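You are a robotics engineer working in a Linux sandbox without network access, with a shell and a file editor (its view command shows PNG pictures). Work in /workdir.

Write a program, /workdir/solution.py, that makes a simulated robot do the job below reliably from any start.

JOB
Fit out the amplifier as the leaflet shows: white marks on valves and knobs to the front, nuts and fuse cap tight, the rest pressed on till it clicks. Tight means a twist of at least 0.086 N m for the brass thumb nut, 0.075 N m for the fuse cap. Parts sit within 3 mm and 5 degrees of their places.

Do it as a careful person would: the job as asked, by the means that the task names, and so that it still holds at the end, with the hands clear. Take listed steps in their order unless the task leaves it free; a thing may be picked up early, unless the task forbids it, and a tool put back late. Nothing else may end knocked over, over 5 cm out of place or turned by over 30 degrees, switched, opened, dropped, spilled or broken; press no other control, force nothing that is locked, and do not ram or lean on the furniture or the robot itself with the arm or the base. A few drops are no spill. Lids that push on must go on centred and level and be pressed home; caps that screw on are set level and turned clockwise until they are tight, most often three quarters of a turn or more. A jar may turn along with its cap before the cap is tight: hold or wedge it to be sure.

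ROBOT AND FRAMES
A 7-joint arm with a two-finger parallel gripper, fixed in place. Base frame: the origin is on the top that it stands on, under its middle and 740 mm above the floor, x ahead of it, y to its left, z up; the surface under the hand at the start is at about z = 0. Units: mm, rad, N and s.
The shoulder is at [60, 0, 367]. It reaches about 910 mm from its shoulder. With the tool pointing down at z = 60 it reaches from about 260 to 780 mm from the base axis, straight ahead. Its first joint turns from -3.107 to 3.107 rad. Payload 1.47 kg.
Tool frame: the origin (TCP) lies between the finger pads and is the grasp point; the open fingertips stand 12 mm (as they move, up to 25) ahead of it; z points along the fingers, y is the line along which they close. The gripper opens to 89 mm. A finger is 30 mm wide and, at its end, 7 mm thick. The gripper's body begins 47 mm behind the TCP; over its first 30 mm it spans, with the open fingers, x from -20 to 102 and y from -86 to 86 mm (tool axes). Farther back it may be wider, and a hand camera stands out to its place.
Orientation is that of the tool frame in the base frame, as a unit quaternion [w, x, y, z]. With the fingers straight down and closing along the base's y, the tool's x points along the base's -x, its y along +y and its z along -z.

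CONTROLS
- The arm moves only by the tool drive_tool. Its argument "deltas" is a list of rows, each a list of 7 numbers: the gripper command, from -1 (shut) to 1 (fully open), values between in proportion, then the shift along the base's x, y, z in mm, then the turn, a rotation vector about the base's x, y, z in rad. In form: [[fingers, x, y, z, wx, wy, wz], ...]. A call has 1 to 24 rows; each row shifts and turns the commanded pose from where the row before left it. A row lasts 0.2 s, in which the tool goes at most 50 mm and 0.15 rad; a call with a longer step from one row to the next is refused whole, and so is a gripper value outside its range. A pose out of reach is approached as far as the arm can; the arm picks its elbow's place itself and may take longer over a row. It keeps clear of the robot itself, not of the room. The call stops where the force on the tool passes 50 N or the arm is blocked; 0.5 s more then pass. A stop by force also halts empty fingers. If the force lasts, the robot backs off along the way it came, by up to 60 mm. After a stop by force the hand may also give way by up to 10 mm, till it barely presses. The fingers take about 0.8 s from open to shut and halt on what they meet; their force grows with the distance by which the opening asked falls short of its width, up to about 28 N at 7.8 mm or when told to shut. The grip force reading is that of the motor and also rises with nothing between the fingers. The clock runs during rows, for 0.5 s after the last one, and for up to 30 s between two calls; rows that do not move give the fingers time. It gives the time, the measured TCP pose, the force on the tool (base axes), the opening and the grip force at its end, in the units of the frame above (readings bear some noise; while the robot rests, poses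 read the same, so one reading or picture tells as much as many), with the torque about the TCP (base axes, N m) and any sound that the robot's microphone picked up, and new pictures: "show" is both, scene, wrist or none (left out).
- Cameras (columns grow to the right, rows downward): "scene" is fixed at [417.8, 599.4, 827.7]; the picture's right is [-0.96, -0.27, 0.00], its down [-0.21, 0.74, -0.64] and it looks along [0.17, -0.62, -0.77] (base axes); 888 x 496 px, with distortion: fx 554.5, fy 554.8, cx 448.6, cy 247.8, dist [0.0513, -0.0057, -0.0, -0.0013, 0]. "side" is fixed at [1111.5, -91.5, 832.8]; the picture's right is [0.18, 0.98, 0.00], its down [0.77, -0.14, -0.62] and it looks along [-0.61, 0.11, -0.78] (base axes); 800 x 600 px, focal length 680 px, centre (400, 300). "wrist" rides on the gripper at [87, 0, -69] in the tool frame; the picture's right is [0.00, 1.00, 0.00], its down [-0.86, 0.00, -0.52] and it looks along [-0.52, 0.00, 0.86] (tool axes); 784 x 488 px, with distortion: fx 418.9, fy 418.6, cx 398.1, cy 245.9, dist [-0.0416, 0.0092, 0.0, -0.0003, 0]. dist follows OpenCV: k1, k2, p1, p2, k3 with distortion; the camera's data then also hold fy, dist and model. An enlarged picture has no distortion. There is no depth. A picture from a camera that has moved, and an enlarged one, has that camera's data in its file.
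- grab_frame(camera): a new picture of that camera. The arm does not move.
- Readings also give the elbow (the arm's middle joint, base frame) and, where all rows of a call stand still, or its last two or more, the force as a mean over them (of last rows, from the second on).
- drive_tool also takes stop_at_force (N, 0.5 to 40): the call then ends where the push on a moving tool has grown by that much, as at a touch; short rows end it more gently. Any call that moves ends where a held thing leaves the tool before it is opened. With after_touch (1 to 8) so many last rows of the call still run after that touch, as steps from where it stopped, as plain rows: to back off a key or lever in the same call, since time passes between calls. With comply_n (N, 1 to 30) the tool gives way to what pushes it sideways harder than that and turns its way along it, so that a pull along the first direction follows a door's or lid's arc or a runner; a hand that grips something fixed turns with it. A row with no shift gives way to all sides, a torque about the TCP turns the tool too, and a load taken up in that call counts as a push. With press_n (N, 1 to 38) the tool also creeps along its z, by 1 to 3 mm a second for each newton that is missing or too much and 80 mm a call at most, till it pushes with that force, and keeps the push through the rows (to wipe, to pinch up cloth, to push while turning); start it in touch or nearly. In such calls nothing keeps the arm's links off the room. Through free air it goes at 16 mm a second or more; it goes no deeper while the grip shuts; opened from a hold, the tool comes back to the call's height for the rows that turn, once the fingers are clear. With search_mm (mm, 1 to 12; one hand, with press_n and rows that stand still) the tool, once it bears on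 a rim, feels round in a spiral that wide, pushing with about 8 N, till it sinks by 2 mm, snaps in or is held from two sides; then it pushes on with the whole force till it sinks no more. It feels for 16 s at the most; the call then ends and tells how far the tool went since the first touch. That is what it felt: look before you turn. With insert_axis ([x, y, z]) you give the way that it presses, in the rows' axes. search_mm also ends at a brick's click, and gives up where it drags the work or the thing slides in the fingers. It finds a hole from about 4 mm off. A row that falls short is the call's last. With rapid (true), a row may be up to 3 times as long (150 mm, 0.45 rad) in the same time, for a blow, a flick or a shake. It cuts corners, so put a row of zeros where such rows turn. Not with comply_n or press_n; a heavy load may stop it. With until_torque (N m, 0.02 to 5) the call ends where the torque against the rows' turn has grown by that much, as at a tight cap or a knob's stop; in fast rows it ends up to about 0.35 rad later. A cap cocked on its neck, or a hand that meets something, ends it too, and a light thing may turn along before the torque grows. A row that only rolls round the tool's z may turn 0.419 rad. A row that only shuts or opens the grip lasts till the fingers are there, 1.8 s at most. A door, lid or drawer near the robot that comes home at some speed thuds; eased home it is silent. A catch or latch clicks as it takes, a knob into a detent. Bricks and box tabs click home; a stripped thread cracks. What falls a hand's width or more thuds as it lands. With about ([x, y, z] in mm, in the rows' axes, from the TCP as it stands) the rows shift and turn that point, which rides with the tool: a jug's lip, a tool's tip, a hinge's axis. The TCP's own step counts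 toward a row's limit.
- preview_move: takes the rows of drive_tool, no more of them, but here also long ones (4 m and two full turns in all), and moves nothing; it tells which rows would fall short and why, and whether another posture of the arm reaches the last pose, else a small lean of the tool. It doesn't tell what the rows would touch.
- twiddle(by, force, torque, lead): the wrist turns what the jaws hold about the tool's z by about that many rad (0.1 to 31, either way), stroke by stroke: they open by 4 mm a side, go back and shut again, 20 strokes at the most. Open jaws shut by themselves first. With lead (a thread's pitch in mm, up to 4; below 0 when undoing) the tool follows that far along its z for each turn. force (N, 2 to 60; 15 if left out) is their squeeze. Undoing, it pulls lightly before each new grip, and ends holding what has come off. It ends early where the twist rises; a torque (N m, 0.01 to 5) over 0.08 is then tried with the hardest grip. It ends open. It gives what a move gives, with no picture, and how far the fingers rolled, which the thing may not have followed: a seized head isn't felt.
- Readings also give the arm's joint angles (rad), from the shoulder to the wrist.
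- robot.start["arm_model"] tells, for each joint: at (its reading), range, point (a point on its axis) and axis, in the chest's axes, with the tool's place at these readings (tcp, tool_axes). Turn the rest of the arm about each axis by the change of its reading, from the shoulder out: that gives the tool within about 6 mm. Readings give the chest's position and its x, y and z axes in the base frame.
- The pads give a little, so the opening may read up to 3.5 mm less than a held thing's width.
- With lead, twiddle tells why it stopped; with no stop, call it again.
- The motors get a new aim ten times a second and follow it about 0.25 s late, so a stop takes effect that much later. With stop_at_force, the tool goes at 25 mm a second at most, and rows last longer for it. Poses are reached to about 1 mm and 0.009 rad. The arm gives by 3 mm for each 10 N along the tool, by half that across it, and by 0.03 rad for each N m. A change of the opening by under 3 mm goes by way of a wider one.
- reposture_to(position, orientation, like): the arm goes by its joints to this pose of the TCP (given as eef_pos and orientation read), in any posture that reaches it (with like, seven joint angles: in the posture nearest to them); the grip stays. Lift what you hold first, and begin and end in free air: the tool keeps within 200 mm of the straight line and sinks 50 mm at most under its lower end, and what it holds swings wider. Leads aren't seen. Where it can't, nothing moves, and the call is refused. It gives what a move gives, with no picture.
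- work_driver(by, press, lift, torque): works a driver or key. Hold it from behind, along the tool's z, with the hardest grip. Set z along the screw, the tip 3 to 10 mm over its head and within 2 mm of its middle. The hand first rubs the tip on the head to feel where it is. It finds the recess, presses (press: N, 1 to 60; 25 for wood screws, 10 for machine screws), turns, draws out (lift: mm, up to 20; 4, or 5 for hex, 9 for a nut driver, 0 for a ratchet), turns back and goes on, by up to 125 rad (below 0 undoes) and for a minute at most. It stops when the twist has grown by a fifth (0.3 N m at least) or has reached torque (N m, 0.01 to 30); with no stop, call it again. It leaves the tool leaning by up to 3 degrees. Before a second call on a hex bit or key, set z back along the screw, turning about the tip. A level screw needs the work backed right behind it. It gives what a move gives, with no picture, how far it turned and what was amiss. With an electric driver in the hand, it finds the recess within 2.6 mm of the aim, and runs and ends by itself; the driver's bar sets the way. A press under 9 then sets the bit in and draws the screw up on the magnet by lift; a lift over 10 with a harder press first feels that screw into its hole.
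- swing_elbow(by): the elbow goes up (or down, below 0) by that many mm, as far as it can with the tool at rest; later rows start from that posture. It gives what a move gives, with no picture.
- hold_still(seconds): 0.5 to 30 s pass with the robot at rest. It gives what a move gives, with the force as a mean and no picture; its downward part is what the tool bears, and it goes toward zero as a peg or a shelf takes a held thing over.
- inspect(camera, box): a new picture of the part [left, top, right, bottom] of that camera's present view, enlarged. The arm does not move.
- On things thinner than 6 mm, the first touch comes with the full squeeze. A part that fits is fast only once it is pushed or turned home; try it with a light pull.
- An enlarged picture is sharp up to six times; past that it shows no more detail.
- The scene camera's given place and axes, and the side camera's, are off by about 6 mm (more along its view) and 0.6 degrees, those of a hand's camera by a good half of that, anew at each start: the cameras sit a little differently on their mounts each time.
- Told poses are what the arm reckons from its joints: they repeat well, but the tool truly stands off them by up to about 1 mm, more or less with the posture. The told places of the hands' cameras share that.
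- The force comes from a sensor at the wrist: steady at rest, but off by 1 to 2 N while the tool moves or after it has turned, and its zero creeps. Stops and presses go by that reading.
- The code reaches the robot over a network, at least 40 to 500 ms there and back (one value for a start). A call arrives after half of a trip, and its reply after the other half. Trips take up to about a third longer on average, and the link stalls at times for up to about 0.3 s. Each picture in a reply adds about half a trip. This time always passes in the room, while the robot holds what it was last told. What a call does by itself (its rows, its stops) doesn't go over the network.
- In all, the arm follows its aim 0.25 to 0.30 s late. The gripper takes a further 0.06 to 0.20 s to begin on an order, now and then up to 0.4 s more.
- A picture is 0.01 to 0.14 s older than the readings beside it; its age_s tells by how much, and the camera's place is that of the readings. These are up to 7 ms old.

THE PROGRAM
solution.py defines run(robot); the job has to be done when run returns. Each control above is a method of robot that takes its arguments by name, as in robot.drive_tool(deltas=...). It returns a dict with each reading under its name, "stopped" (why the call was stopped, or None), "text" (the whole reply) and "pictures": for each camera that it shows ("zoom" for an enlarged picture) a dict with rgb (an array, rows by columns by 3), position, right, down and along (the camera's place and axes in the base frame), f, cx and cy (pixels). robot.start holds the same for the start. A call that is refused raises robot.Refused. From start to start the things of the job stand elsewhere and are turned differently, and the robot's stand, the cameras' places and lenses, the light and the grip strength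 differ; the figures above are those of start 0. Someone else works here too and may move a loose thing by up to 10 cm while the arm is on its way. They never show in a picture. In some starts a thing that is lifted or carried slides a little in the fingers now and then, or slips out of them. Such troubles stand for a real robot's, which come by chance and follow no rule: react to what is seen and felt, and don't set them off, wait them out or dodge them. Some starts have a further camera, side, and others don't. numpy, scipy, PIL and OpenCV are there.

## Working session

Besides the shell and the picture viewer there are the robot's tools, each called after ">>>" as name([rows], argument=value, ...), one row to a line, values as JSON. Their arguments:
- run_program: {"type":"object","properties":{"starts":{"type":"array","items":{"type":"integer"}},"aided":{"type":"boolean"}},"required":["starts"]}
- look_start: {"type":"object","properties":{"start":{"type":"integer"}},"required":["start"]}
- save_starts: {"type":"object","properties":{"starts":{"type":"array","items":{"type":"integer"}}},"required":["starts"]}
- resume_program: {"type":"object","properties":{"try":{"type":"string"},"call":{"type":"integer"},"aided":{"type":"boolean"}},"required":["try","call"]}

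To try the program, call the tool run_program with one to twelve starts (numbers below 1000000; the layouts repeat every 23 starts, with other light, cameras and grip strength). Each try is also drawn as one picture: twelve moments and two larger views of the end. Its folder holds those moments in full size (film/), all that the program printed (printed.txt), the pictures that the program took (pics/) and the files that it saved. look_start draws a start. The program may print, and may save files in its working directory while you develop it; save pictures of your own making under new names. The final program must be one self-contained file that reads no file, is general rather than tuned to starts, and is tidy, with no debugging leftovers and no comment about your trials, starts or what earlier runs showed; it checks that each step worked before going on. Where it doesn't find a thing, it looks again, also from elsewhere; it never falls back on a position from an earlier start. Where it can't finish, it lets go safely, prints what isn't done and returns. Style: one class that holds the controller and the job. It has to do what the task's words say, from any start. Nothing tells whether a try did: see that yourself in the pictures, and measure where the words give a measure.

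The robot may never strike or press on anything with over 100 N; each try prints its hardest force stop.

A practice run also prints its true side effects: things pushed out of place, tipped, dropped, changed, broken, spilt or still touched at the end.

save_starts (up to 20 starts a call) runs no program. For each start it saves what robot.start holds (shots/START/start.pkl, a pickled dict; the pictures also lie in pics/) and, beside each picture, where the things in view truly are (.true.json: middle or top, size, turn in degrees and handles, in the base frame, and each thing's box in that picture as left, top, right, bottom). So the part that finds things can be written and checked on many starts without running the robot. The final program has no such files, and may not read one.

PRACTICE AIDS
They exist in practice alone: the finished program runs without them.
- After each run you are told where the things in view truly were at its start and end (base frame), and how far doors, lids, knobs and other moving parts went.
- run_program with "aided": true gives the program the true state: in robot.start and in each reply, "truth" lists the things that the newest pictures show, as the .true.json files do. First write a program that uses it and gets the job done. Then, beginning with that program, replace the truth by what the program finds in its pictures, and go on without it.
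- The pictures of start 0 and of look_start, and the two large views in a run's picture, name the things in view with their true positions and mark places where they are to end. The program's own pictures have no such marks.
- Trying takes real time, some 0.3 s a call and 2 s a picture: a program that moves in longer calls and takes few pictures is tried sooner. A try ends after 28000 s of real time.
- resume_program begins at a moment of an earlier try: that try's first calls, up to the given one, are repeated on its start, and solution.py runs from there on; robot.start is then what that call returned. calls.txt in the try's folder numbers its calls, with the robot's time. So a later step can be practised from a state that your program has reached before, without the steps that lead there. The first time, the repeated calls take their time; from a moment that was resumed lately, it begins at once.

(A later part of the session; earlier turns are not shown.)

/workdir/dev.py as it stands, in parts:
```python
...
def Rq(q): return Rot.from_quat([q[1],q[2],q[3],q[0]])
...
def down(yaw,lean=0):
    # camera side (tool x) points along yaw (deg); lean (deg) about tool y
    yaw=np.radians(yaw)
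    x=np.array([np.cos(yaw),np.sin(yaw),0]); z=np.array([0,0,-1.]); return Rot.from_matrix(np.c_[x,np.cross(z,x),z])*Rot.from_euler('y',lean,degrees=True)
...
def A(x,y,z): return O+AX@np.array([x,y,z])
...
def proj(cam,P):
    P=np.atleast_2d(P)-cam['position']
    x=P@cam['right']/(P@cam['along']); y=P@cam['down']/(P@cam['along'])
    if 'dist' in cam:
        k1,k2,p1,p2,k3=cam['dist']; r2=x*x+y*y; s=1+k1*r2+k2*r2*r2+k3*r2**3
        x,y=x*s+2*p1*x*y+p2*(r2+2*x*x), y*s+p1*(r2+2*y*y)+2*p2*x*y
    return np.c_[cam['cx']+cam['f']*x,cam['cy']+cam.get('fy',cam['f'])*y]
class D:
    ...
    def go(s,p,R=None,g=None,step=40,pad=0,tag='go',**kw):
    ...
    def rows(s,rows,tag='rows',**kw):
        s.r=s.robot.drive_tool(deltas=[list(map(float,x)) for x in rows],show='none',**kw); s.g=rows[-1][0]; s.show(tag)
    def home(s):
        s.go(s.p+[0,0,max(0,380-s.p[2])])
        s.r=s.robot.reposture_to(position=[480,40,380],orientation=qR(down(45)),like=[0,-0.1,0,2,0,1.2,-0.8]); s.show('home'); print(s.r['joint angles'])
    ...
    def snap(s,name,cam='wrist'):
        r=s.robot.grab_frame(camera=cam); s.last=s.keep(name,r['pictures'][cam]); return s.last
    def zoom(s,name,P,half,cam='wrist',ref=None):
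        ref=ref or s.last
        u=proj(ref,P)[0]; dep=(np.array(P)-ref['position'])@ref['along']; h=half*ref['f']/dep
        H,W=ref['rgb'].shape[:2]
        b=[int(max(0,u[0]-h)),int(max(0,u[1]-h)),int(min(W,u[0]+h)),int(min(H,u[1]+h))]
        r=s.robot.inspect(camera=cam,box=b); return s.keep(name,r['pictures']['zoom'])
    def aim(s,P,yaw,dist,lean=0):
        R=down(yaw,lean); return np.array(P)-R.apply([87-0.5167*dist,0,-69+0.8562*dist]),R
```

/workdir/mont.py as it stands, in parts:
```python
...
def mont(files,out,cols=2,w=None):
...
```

View /workdir/view/a.png

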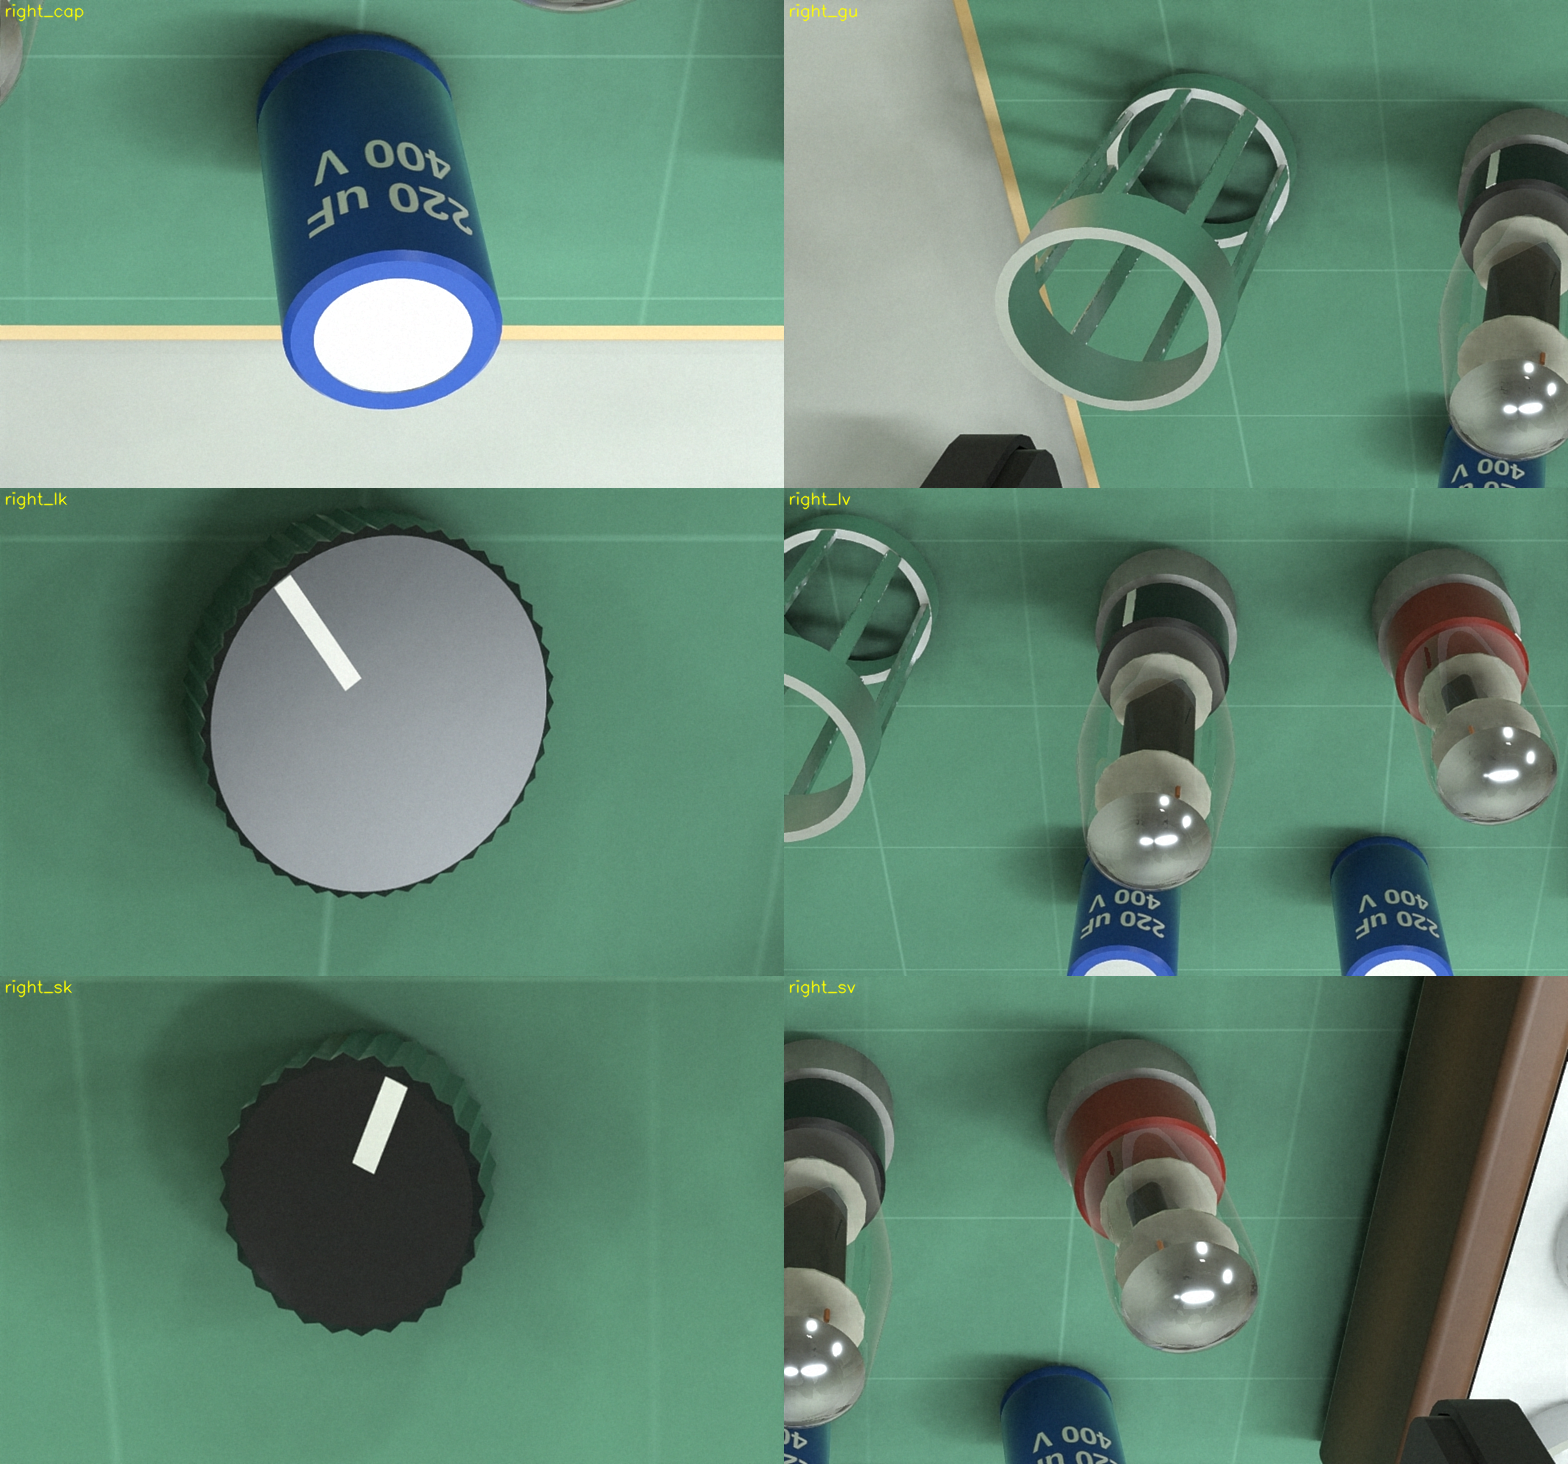

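View /workdir/view/b.png

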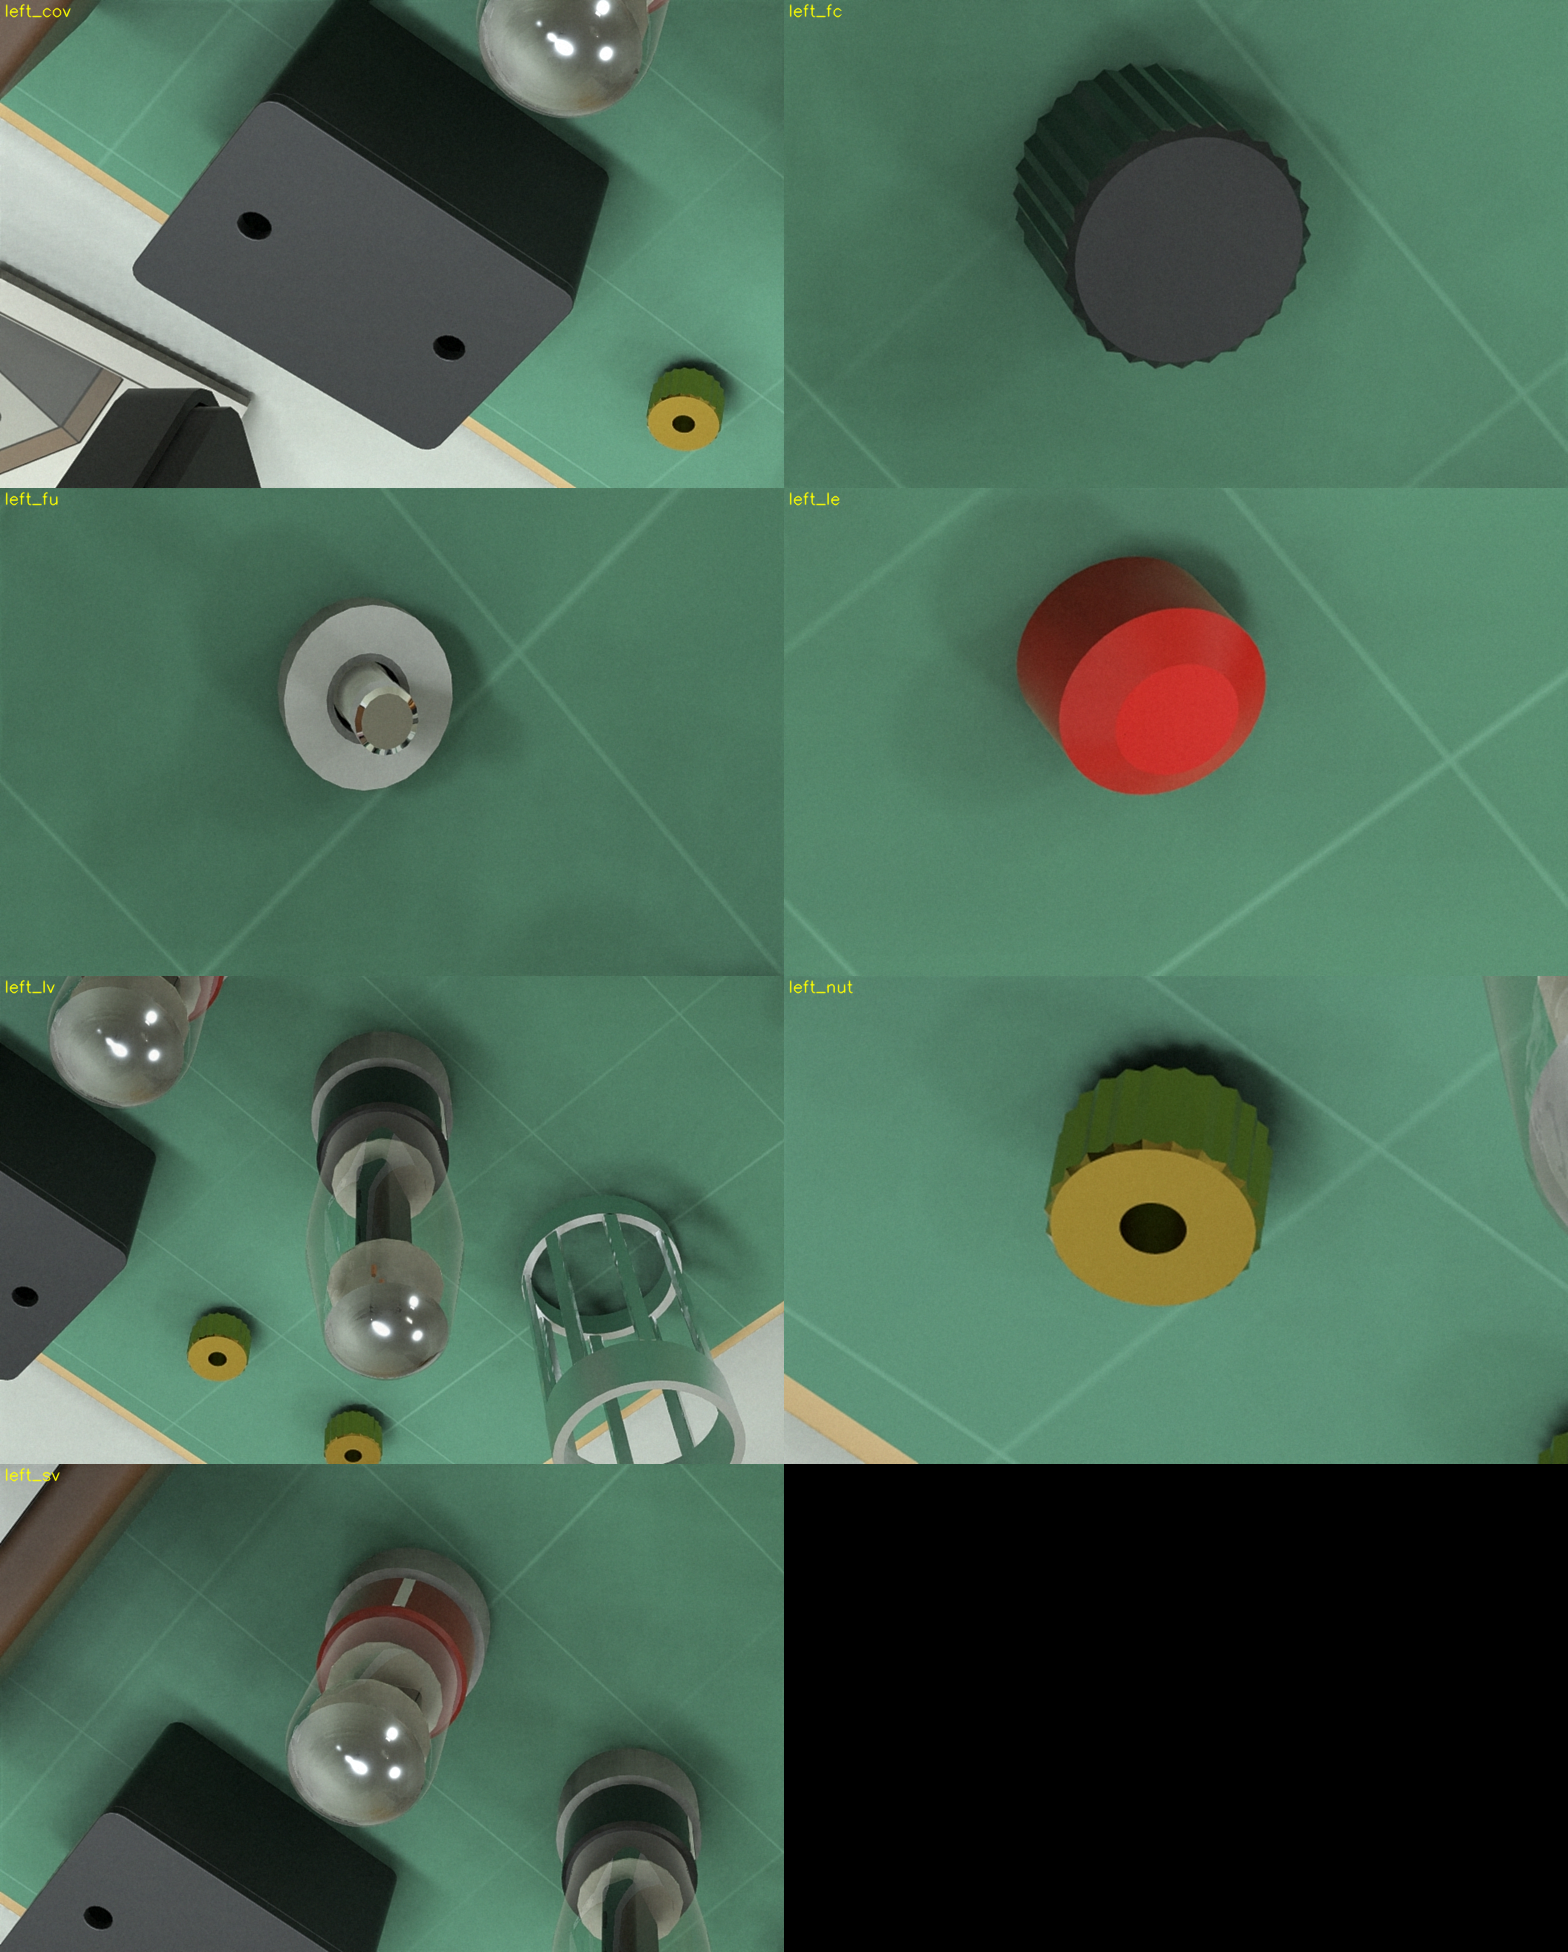

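View /workdir/runs/005_start0/film.png

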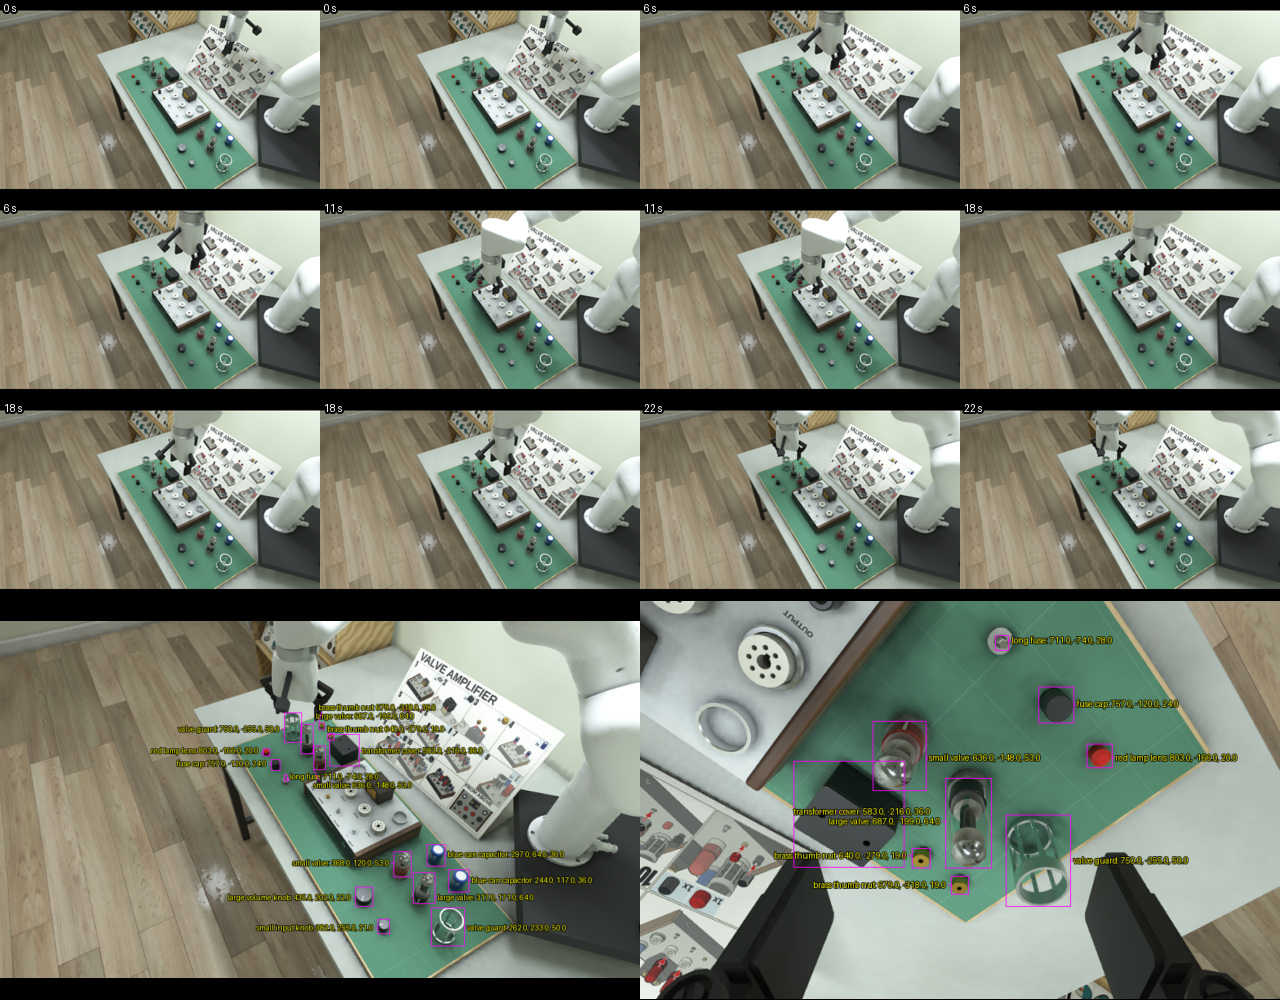

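```bash
cd /workdir; cat > solution.py <<'EOF'
import sys; sys.path.insert(0,'/workdir')
from dev import *
def run(robot):
    d=D(robot); d.home()
    sc=d.snap('scene','scene')
    P=sc['position']+sc['along']*650-sc['down']*40
    print(P)
    z=sc['down']; 
    def fr(x):
        x=x-z*(x@z); x/=np.linalg.norm(x); return Rot.from_matrix(np.c_[x,np.cross(z,x),z])
    Rs=fr(sc['right']); Rf=fr(-sc['along'])
    d.go(P+[-100,0,30],Rs); d.go(P,Rs)
    for nm,R in (('side',Rs),('face',Rf)):
        d.go(P,R)
        for g in (1,0,-0.55,-1):
            d.rows([[g,0,0,0,0,0,0]])
            d.zoom(f'h_{nm}_{g}',d.p-z*30,75,'scene',sc)
            if nm=='side': d.snap(f'w_{g}')
        d.rows([[0,0,0,0,0,0,0]])
        d.zoom(f'h_{nm}_all',d.p-z*110,160,'scene',sc)
EOF
```

```text
(no output)
```

>>> run_program(starts=[13])

```text
start 13: the program ran to its end; ended at 36 s after 31 calls; force stops 0; side effects: none; picture: runs/006_start13/film.png
truly, at the start (base frame, mm): transformer cover middle [583.0, -215.0, 36.0], turned 138.0 degrees; long fuse middle [711.0, -74.0, 28.0], turned 135.0 degrees; brass thumb nut middle [640.0, -279.0, 19.0], turned 135.0 degrees; blue can capacitor middle [297.0, 64.0, 36.0], turned 135.0 degrees; small valve middle [636.0, -148.0, 53.0], turned 170.0 degrees; large valve middle [687.0, -199.0, 64.0], turned 114.0 degrees; valve guard middle [750.0, -254.0, 50.0], turned 135.0 degrees; brass thumb nut middle [679.0, -318.0, 19.0], turned 135.0 degrees; blue can capacitor middle [244.0, 117.0, 36.0], turned 135.0 degrees; small valve middle [368.0, 120.0, 53.0], turned 85.0 degrees; large valve middle [317.0, 171.0, 64.0], turned 165.0 degrees; valve guard middle [262.0, 233.0, 50.0], turned 135.0 degrees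; fuse cap middle [757.0, -120.0, 24.0], turned 135.0 degrees; red lamp lens middle [803.0, -166.0, 20.0], turned 135.0 degrees; large volume knob middle [435.0, 202.0, 22.0], turned 175.0 degrees; small input knob middle [382.0, 255.0, 21.0], turned 110.0 degrees
truly, at the end (base frame, mm): transformer cover middle [583.0, -215.0, 36.0], turned 138.0 degrees; long fuse middle [711.0, -74.0, 28.0], turned 135.0 degrees; brass thumb nut middle [640.0, -279.0, 19.0], turned 135.0 degrees; blue can capacitor middle [297.0, 64.0, 36.0], turned 135.0 degrees; small valve middle [636.0, -148.0, 53.0], turned 170.0 degrees; large valve middle [687.0, -199.0, 64.0], turned 114.0 degrees; valve guard middle [750.0, -254.0, 50.0], turned 135.0 degrees; brass thumb nut middle [679.0, -318.0, 19.0], turned 135.0 degrees; blue can capacitor middle [244.0, 117.0, 36.0], turned 135.0 degrees; small valve middle [368.0, 120.0, 53.0], turned 85.0 degrees; large valve middle [317.0, 171.0, 64.0], turned 165.0 degrees; valve guard middle [262.0, 233.0, 50.0], turned 135.0 degrees; fuse cap middle [757.0, -120.0, 24.0], turned 135.0 degrees; red lamp lens middle [803.0, -166.0, 20.0], turned 135.0 degrees; large volume knob middle [435.0, 202.0, 22.0], turned 175.0 degrees; small input knob middle [382.0, 255.0, 21.0], turned 110.0 degrees
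go t 0.9 A [-26.87 103.94 380.6 ] F [ 0.07 -0.07  0.  ] M [0.01 0.   0.  ] op 88.8 0.1 stop None ['mean force: [0.02, 0.06, 0.03]']
home t 5.3 A [ 54.02 -17.96 379.4 ] F [-0.42 -0.14  0.4 ] M [-0.08 -0.04  0.06] op 88.8 0.1 stop None []
[0.037, -0.188, 0.056, 2.091, 0.009, 1.237, -0.7]
[733.91 -41.53 303.97]
go t 8.0 A [-111.58  -68.02  333.8 ] F [ 0.14 -0.57  0.1 ] M [0.02 0.01 0.03] op 88.8 0.1 stop None []
go t 9.5 A [-183.56 -139.16  304.1 ] F [-0.07 -0.49  0.5 ] M [ 0.03 -0.01  0.01] op 88.8 0.1 stop None []
go t 10.5 A [-183.35 -138.95  304.3 ] F [-0.   -0.28  0.3 ] M [-0.01  0.01  0.03] op 88.8 0.0 stop None []
rows t 11.6 A [-183.42 -139.02  304.4 ] F [-0.   -0.28  0.3 ] M [-0.01 -0.    0.03] op 88.8 0.0 stop None ['mean force: [0.14, 0.24, 0.27]']
rows t 14.5 A [-183.49 -138.95  304.3 ] F [ 0.21 -0.21  0.1 ] M [-0.03  0.04  0.03] op 44.4 0.2 stop None ['mean force: [0.14, 0.25, 0.3]']
rows t 16.9 A [-183.42 -139.02  304.2 ] F [ 0.21 -0.21  0.3 ] M [-0.02  0.02  0.03] op 19.6 0.0 stop None ['mean force: [0.02, 0.32, 0.28]']
rows t 19.2 A [-183.42 -139.02  304.2 ] F [ 0.21 -0.21  0.3 ] M [-0.02  0.02  0.02] op 0.0 22.8 stop None ['mean force: [0.01, 0.27, 0.22]']
rows t 21.8 A [-183.42 -139.02  304.2 ] F [ 0.21 -0.21  0.2 ] M [-0.03  0.03  0.03] op 44.4 0.0 stop None ['mean force: [-0.03, 0.3, 0.17]']
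go t 25.6 A [-183.42 -138.45  304.4 ] F [ 0.   -0.71 -0.2 ] M [-0.02  0.02  0.02] op 44.4 0.0 stop None []
rows t 27.3 A [-183.42 -138.59  304.5 ] F [ 0.07 -0.64  0.1 ] M [-0.01  0.01  0.01] op 88.8 0.1 stop None ['mean force: [0.41, 0.45, 0.0]']
rows t 29.4 A [-183.42 -138.59  304.5 ] F [ 0.21 -0.64  0.  ] M [ 0.    0.04 -0.01] op 44.0 0.0 stop None ['mean force: [0.36, 0.49, -0.01]']
rows t 31.3 A [-183.35 -138.66  304.5 ] F [ 0.07 -0.64  0.  ] M [-0.02  0.02  0.01] op 20.0 0.1 stop None ['mean force: [0.41, 0.49, -0.03]']
rows t 33.2 A [-183.42 -138.59  304.5 ] F [ 0.07 -0.49  0.  ] M [-0.04  0.02  0.03] op 0.0 22.0 stop None ['mean force: [0.39, 0.37, -0.02]']
rows t 35.3 A [-183.42 -138.59  304.5 ] F [-0.14 -0.28  0.  ] M [-0.06 -0.    0.04] op 44.8 0.1 stop None ['mean force: [0.38, 0.24, -0.01]']
```

```bash
cd /workdir; cat > t1.py <<'EOF'
from dev import *; from mont import mont
R='runs/006_start13/'
def grid(n):
    c=pickle.load(open(R+n+'.pkl','rb')); im=c['rgb'][:,:,::-1].copy(); Rt=Rq(c['q']); ax=0 if 'side' in n else 1
    st=50 if 'all' in n else 20
    for a in range(-150,151,st) if st==50 else range(-100,101,st):
        for z in range(-300,41,st) if st==50 else range(-100,41,st):
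            v=np.zeros(3); v[ax]=a; v[2]=z
            u=proj(c,c['p']+Rt.apply(v))[0].round().astype(int)
            cv2.circle(im,tuple(map(int,u)),3 if (a==0 and z==0) else 1,(0,0,255),-1)
            if a==0: cv2.putText(im,str(z),(int(u[0])+3,int(u[1])),0,.4,(0,200,255))
    return im[:,130:760]
mont([grid(f'h_{a}_{g}') for a in('side','face') for g in (1,0,-0.55,-1,'all')],'view/a.png',3)
mont([R+f'w_{g}.png' for g in (1,0,-0.55,-1)],'view/b.png',2)
EOF
python3 t1.py
```

```text
(no output)
```

View /workdir/view/a.png

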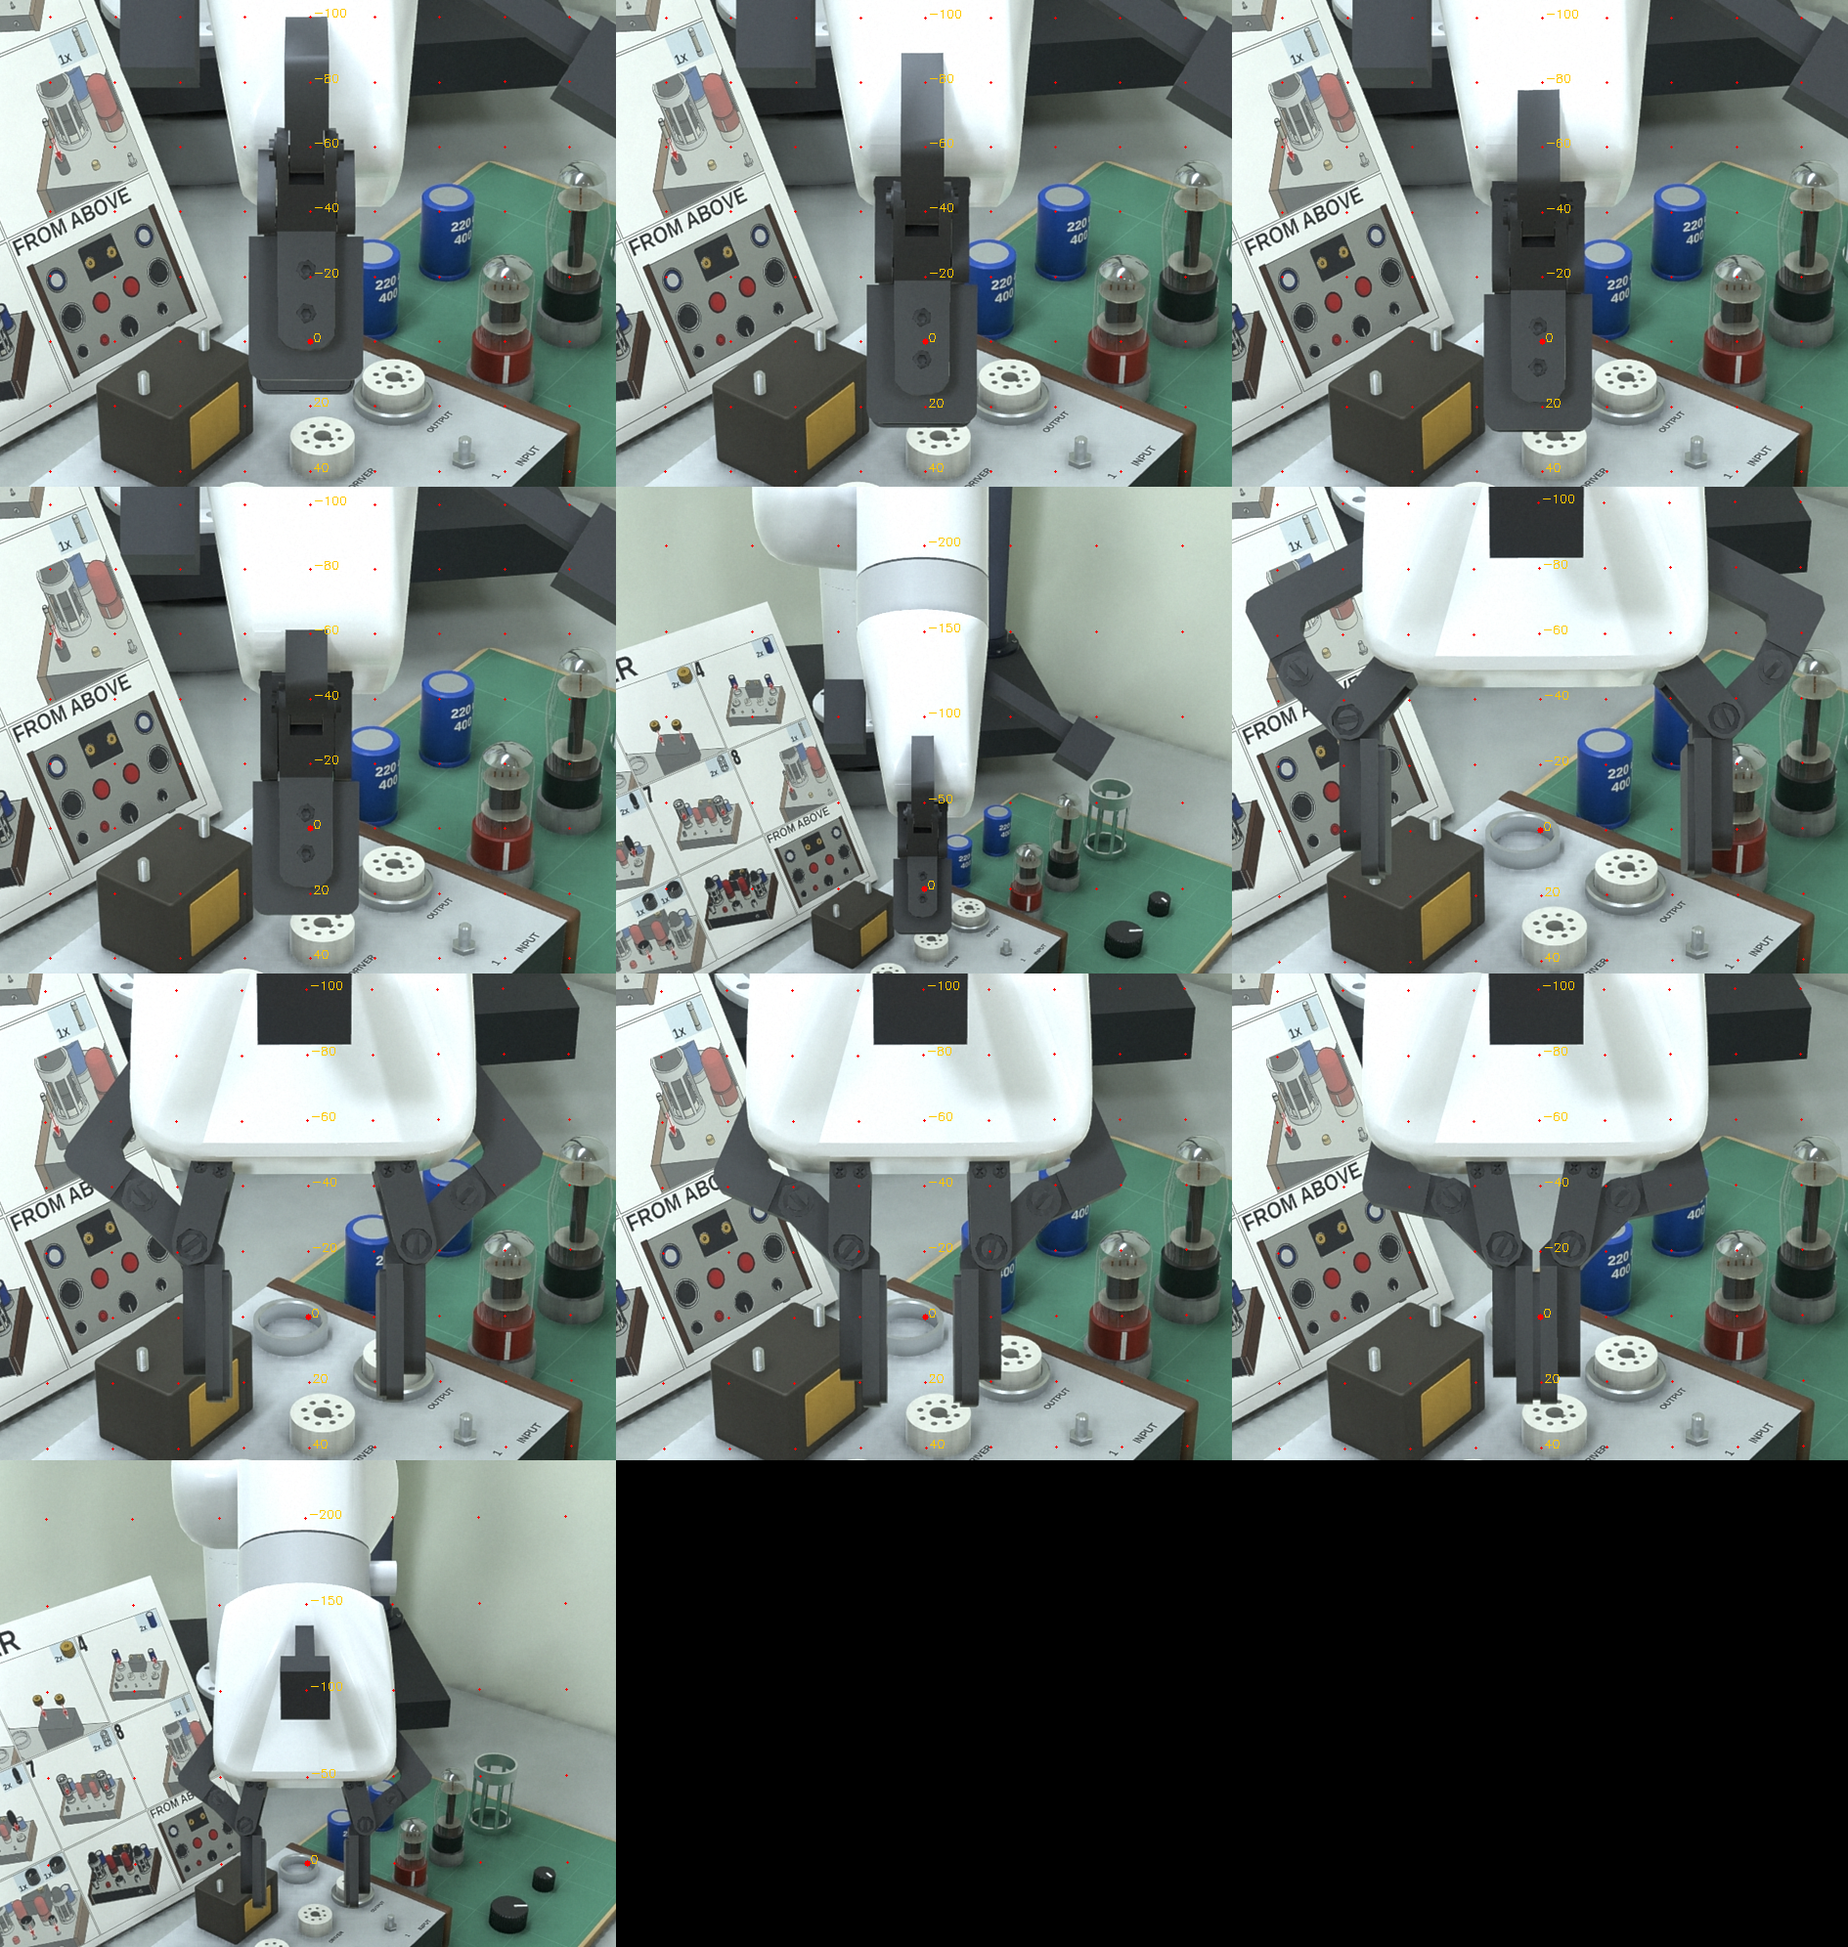

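View /workdir/view/b.png

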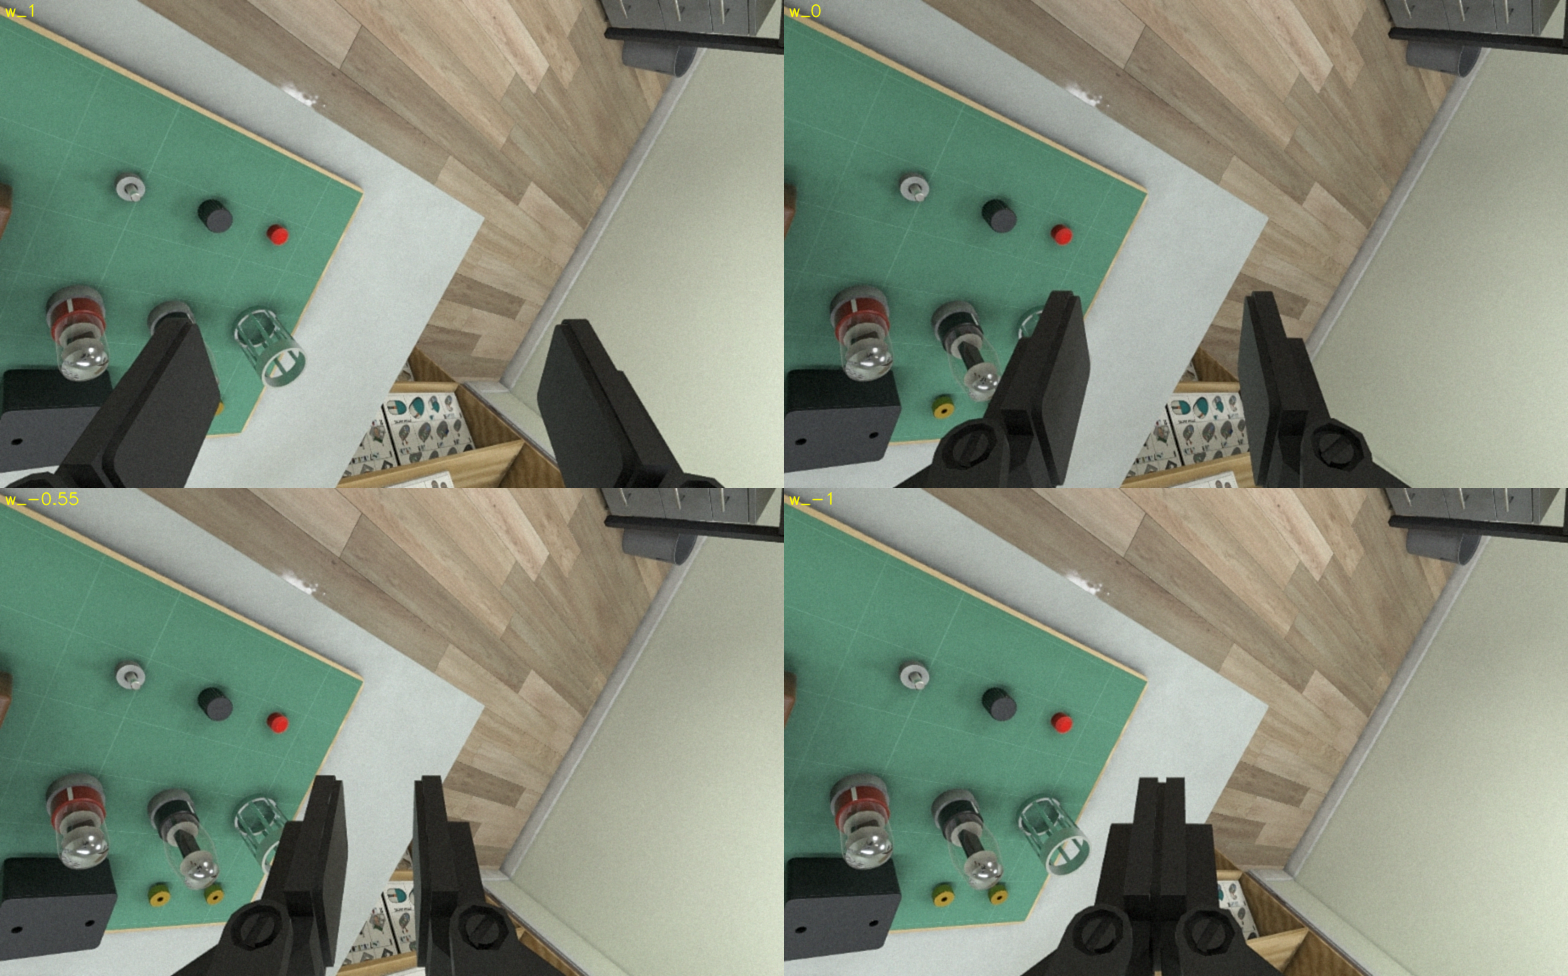

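```bash
cd /workdir; cat > solution.py <<'EOF'
import sys; sys.path.insert(0,'/workdir')
from dev import *
def run(robot):
    d=D(robot); d.home()
    k=0
    for yaw,lean,dist,x in [(45,31,300,0),(45,0,260,0),(45,0,200,-55),(45,0,200,55),(0,0,240,0),(-45,0,240,0),(-90,10,260,0),(-45,25,260,0),(45,-15,250,0),(90,0,240,0),(135,0,240,0),(135,25,260,0),(45,15,220,0)]:
        d.go(*d.aim(A(x,0,70),yaw,dist,lean),pad=1); d.snap(f'c{k:02d}')
        d.zoom(f'c{k:02d}z',A(x,0,70),60 if x else 75); print(d.r['joint angles']); k+=1
    d.go(A(0,-40,260),down(45))
    for nm,P,dist,lean,yaw in [('amp',A(0,-20,60),280,-35,45),('R1',A(230,0,50),280,-35,45),('R2',A(230,0,50),240,10,45)]:
        d.go(*d.aim(P,yaw,dist,lean),pad=1); d.snap(nm)
        if nm=='amp':
            for n,(x,y,z,h) in dict(fuse=(-90,-52,62,20),lamp=(-50,-52,62,20),sh=(0,-52,62,20),sock=(-85,0,65,28),ring=(85,60,62,25),tr=(0,60,85,45)).items(): d.zoom(nm+'_'+n,A(x,y,z),h)
        else:
            for n,(x,y,z,h) in dict(cap=(275,95,36,35),sv=(189,5,53,50),lv=(261,5,64,58),gu=(344,0,50,50),lk=(200,-100,22,25),sk=(275,-100,22,20)).items():
                try: d.zoom(nm+'_'+n,A(x,y,z),h)
                except Exception as e: print(n,e)
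EOF
```

```text
(no output)
```

>>> run_program(starts=[0])

```text
start 0: the program ran to its end; ended at 53 s after 66 calls; force stops 0; side effects: none; picture: runs/007_start0/film.png
truly, at the start (base frame, mm): transformer cover middle [583.0, -216.0, 36.0], turned 138.0 degrees; long fuse middle [711.0, -74.0, 28.0], turned 135.0 degrees; brass thumb nut middle [640.0, -279.0, 19.0], turned 135.0 degrees; blue can capacitor middle [297.0, 64.0, 36.0], turned 135.0 degrees; small valve middle [636.0, -148.0, 53.0], turned 170.0 degrees; large valve middle [687.0, -199.0, 64.0], turned 114.0 degrees; valve guard middle [750.0, -255.0, 50.0], turned 135.0 degrees; brass thumb nut middle [679.0, -318.0, 19.0], turned 135.0 degrees; blue can capacitor middle [244.0, 117.0, 36.0], turned 135.0 degrees; small valve middle [368.0, 120.0, 53.0], turned 85.0 degrees; large valve middle [317.0, 171.0, 64.0], turned 165.0 degrees; valve guard middle [262.0, 233.0, 50.0], turned 135.0 degrees; fuse cap middle [757.0, -120.0, 24.0], turned 135.0 degrees; red lamp lens middle [803.0, -166.0, 20.0], turned 135.0 degrees; large volume knob middle [435.0, 202.0, 22.0], turned 175.0 degrees; small input knob middle [382.0, 255.0, 21.0], turned 110.0 degrees
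truly, at the end (base frame, mm): transformer cover middle [583.0, -216.0, 36.0], turned 138.0 degrees; long fuse middle [711.0, -74.0, 28.0], turned 135.0 degrees; brass thumb nut middle [640.0, -279.0, 19.0], turned 135.0 degrees; blue can capacitor middle [297.0, 64.0, 36.0], turned 135.0 degrees; small valve middle [636.0, -148.0, 53.0], turned 170.0 degrees; large valve middle [687.0, -199.0, 64.0], turned 114.0 degrees; valve guard middle [750.0, -255.0, 50.0], turned 135.0 degrees; brass thumb nut middle [679.0, -318.0, 19.0], turned 135.0 degrees; blue can capacitor middle [244.0, 117.0, 36.0], turned 135.0 degrees; small valve middle [368.0, 120.0, 53.0], turned 85.0 degrees; large valve middle [317.0, 171.0, 64.0], turned 165.0 degrees; valve guard middle [262.0, 233.0, 50.0], turned 135.0 degrees; fuse cap middle [757.0, -120.0, 24.0], turned 135.0 degrees; red lamp lens middle [803.0, -166.0, 20.0], turned 135.0 degrees; large volume knob middle [435.0, 202.0, 22.0], turned 175.0 degrees; small input knob middle [382.0, 255.0, 21.0], turned 110.0 degrees
 None []
[0.035, -0.183, 0.059, 2.086, 0.007, 1.244, -0.698]
go t 7.4 A [ -0.21  38.96 266.4 ] F [ 0.14  0.   -0.4 ] M [-0.06  0.02 -0.06] op 88.8 0.1 stop None []
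[0.101, -0.232, -0.346, 2.571, 0.712, 0.618, -1.588]
go t 9.6 A [ -0.35 -47.16 222.7 ] F [-0.21  0.21 -0.2 ] M [-0.09 -0.04 -0.05] op 88.8 0.0 stop None []
[0.166, 0.171, -0.12, 2.15, 0.023, 0.824, -0.754]
go t 11.6 A [-54.45 -15.84 172.7 ] F [ 0.07  0.07 -0.2 ] M [-0.06 -0.01 -0.05] op 88.8 0.2 stop None []
[0.072, 0.316, -0.15, 2.121, 0.068, 0.71, -0.908]
go t 13.7 A [ 55.58 -16.4  172.2 ] F [ 0.07 -0.07 -0.1 ] M [-0.06 -0.   -0.05] op 88.8 0.0 stop None []
[0.195, 0.105, -0.098, 2.419, 0.012, 0.62, -0.696]
go t 16.3 A [-27.08 -26.23 206.9 ] F [ 0.07  0.21 -0.1 ] M [-0.08 -0.   -0.05] op 88.8 0.1 stop None []
[0.173, 0.208, -0.201, 2.162, 0.058, 0.768, -0.066]
go t 18.9 A [-37.19   0.14 205.5 ] F [ 0.07 -0.07 -0.3 ] M [-0.05 -0.01 -0.05] op 88.8 0.2 stop None []
[0.209, 0.19, -0.295, 2.194, 0.086, 0.768, 0.646]
go t 21.5 A [-14.07  13.65 229.7 ] F [-0.   -0.28 -0.6 ] M [ 0.01 -0.01 -0.04] op 88.8 0.0 stop None []
[0.353, 0.068, -0.353, 2.271, -0.213, 0.822, 1.717]
go t 24.2 A [ 22.91  -0.14 229.  ] F [-0.21 -0.21 -0.2 ] M [-0.02 -0.04 -0.06] op 88.8 0.0 stop None []
[0.386, -0.106, -0.284, 2.546, -0.759, 0.541, 1.51]
go t 28.2 A [ -0.42 -78.21 199.6 ] F [-0.07 -0.21 -0.2 ] M [-0.03 -0.01 -0.04] op 88.8 0.0 stop None []
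[0.349, 0.428, -0.222, 1.845, -0.073, 1.091, -0.602]
go t 30.9 A [ 26.3  -26.73 205.7 ] F [ 0.07  0.07 -0.2 ] M [-0.05 -0.01 -0.03] op 88.8 0.1 stop None []
[0.188, 0.103, -0.129, 2.3, 0.019, 0.737, -1.524]
go t 33.5 A [ 36.63   0.28 206.3 ] F [ 0.07 -0.07 -0.1 ] M [-0.01 -0.01 -0.02] op 88.8 0.1 stop None []
[0.141, 0.026, -0.105, 2.393, 0.002, 0.726, -2.327]
go t 35.7 A [-21.57   0.92 228.9 ] F [ 0.28  0.14 -0.1 ] M [-0.03  0.04 -0.03] op 88.8 0.0 stop None []
[-0.04, 0.367, -0.154, 1.843, 0.304, 1.323, -2.684]
go t 39.5 A [ -0.42   4.38 191.8 ] F [-0.07  0.07 -0.3 ] M [-0.07 -0.   -0.05] op 88.8 0.1 stop None []
[0.126, 0.054, -0.201, 2.466, 0.45, 0.49, -1.241]
go t 41.4 A [ -0.35 -39.39 260.3 ] F [-0.   -0.28 -0.3 ] M [-0.03 -0.01 -0.03] op 88.8 0.1 stop None []
go t 43.5 A [   0.42 -165.46  166.8 ] F [ 0.28  0.14 -0.4 ] M [-0.04  0.01 -0.01] op 88.8 0.1 stop None []
go t 47.4 A [ 229.6  -145.45  156.6 ] F [-0.07  0.21 -0.6 ] M [-0.04 -0.01 -0.03] op 88.8 0.0 stop None []
go t 51.2 A [230.38 -12.16 190.7 ] F [-0.    0.42 -0.1 ] M [-0.11 -0.01 -0.05] op 88.8 0.2 stop None []
```

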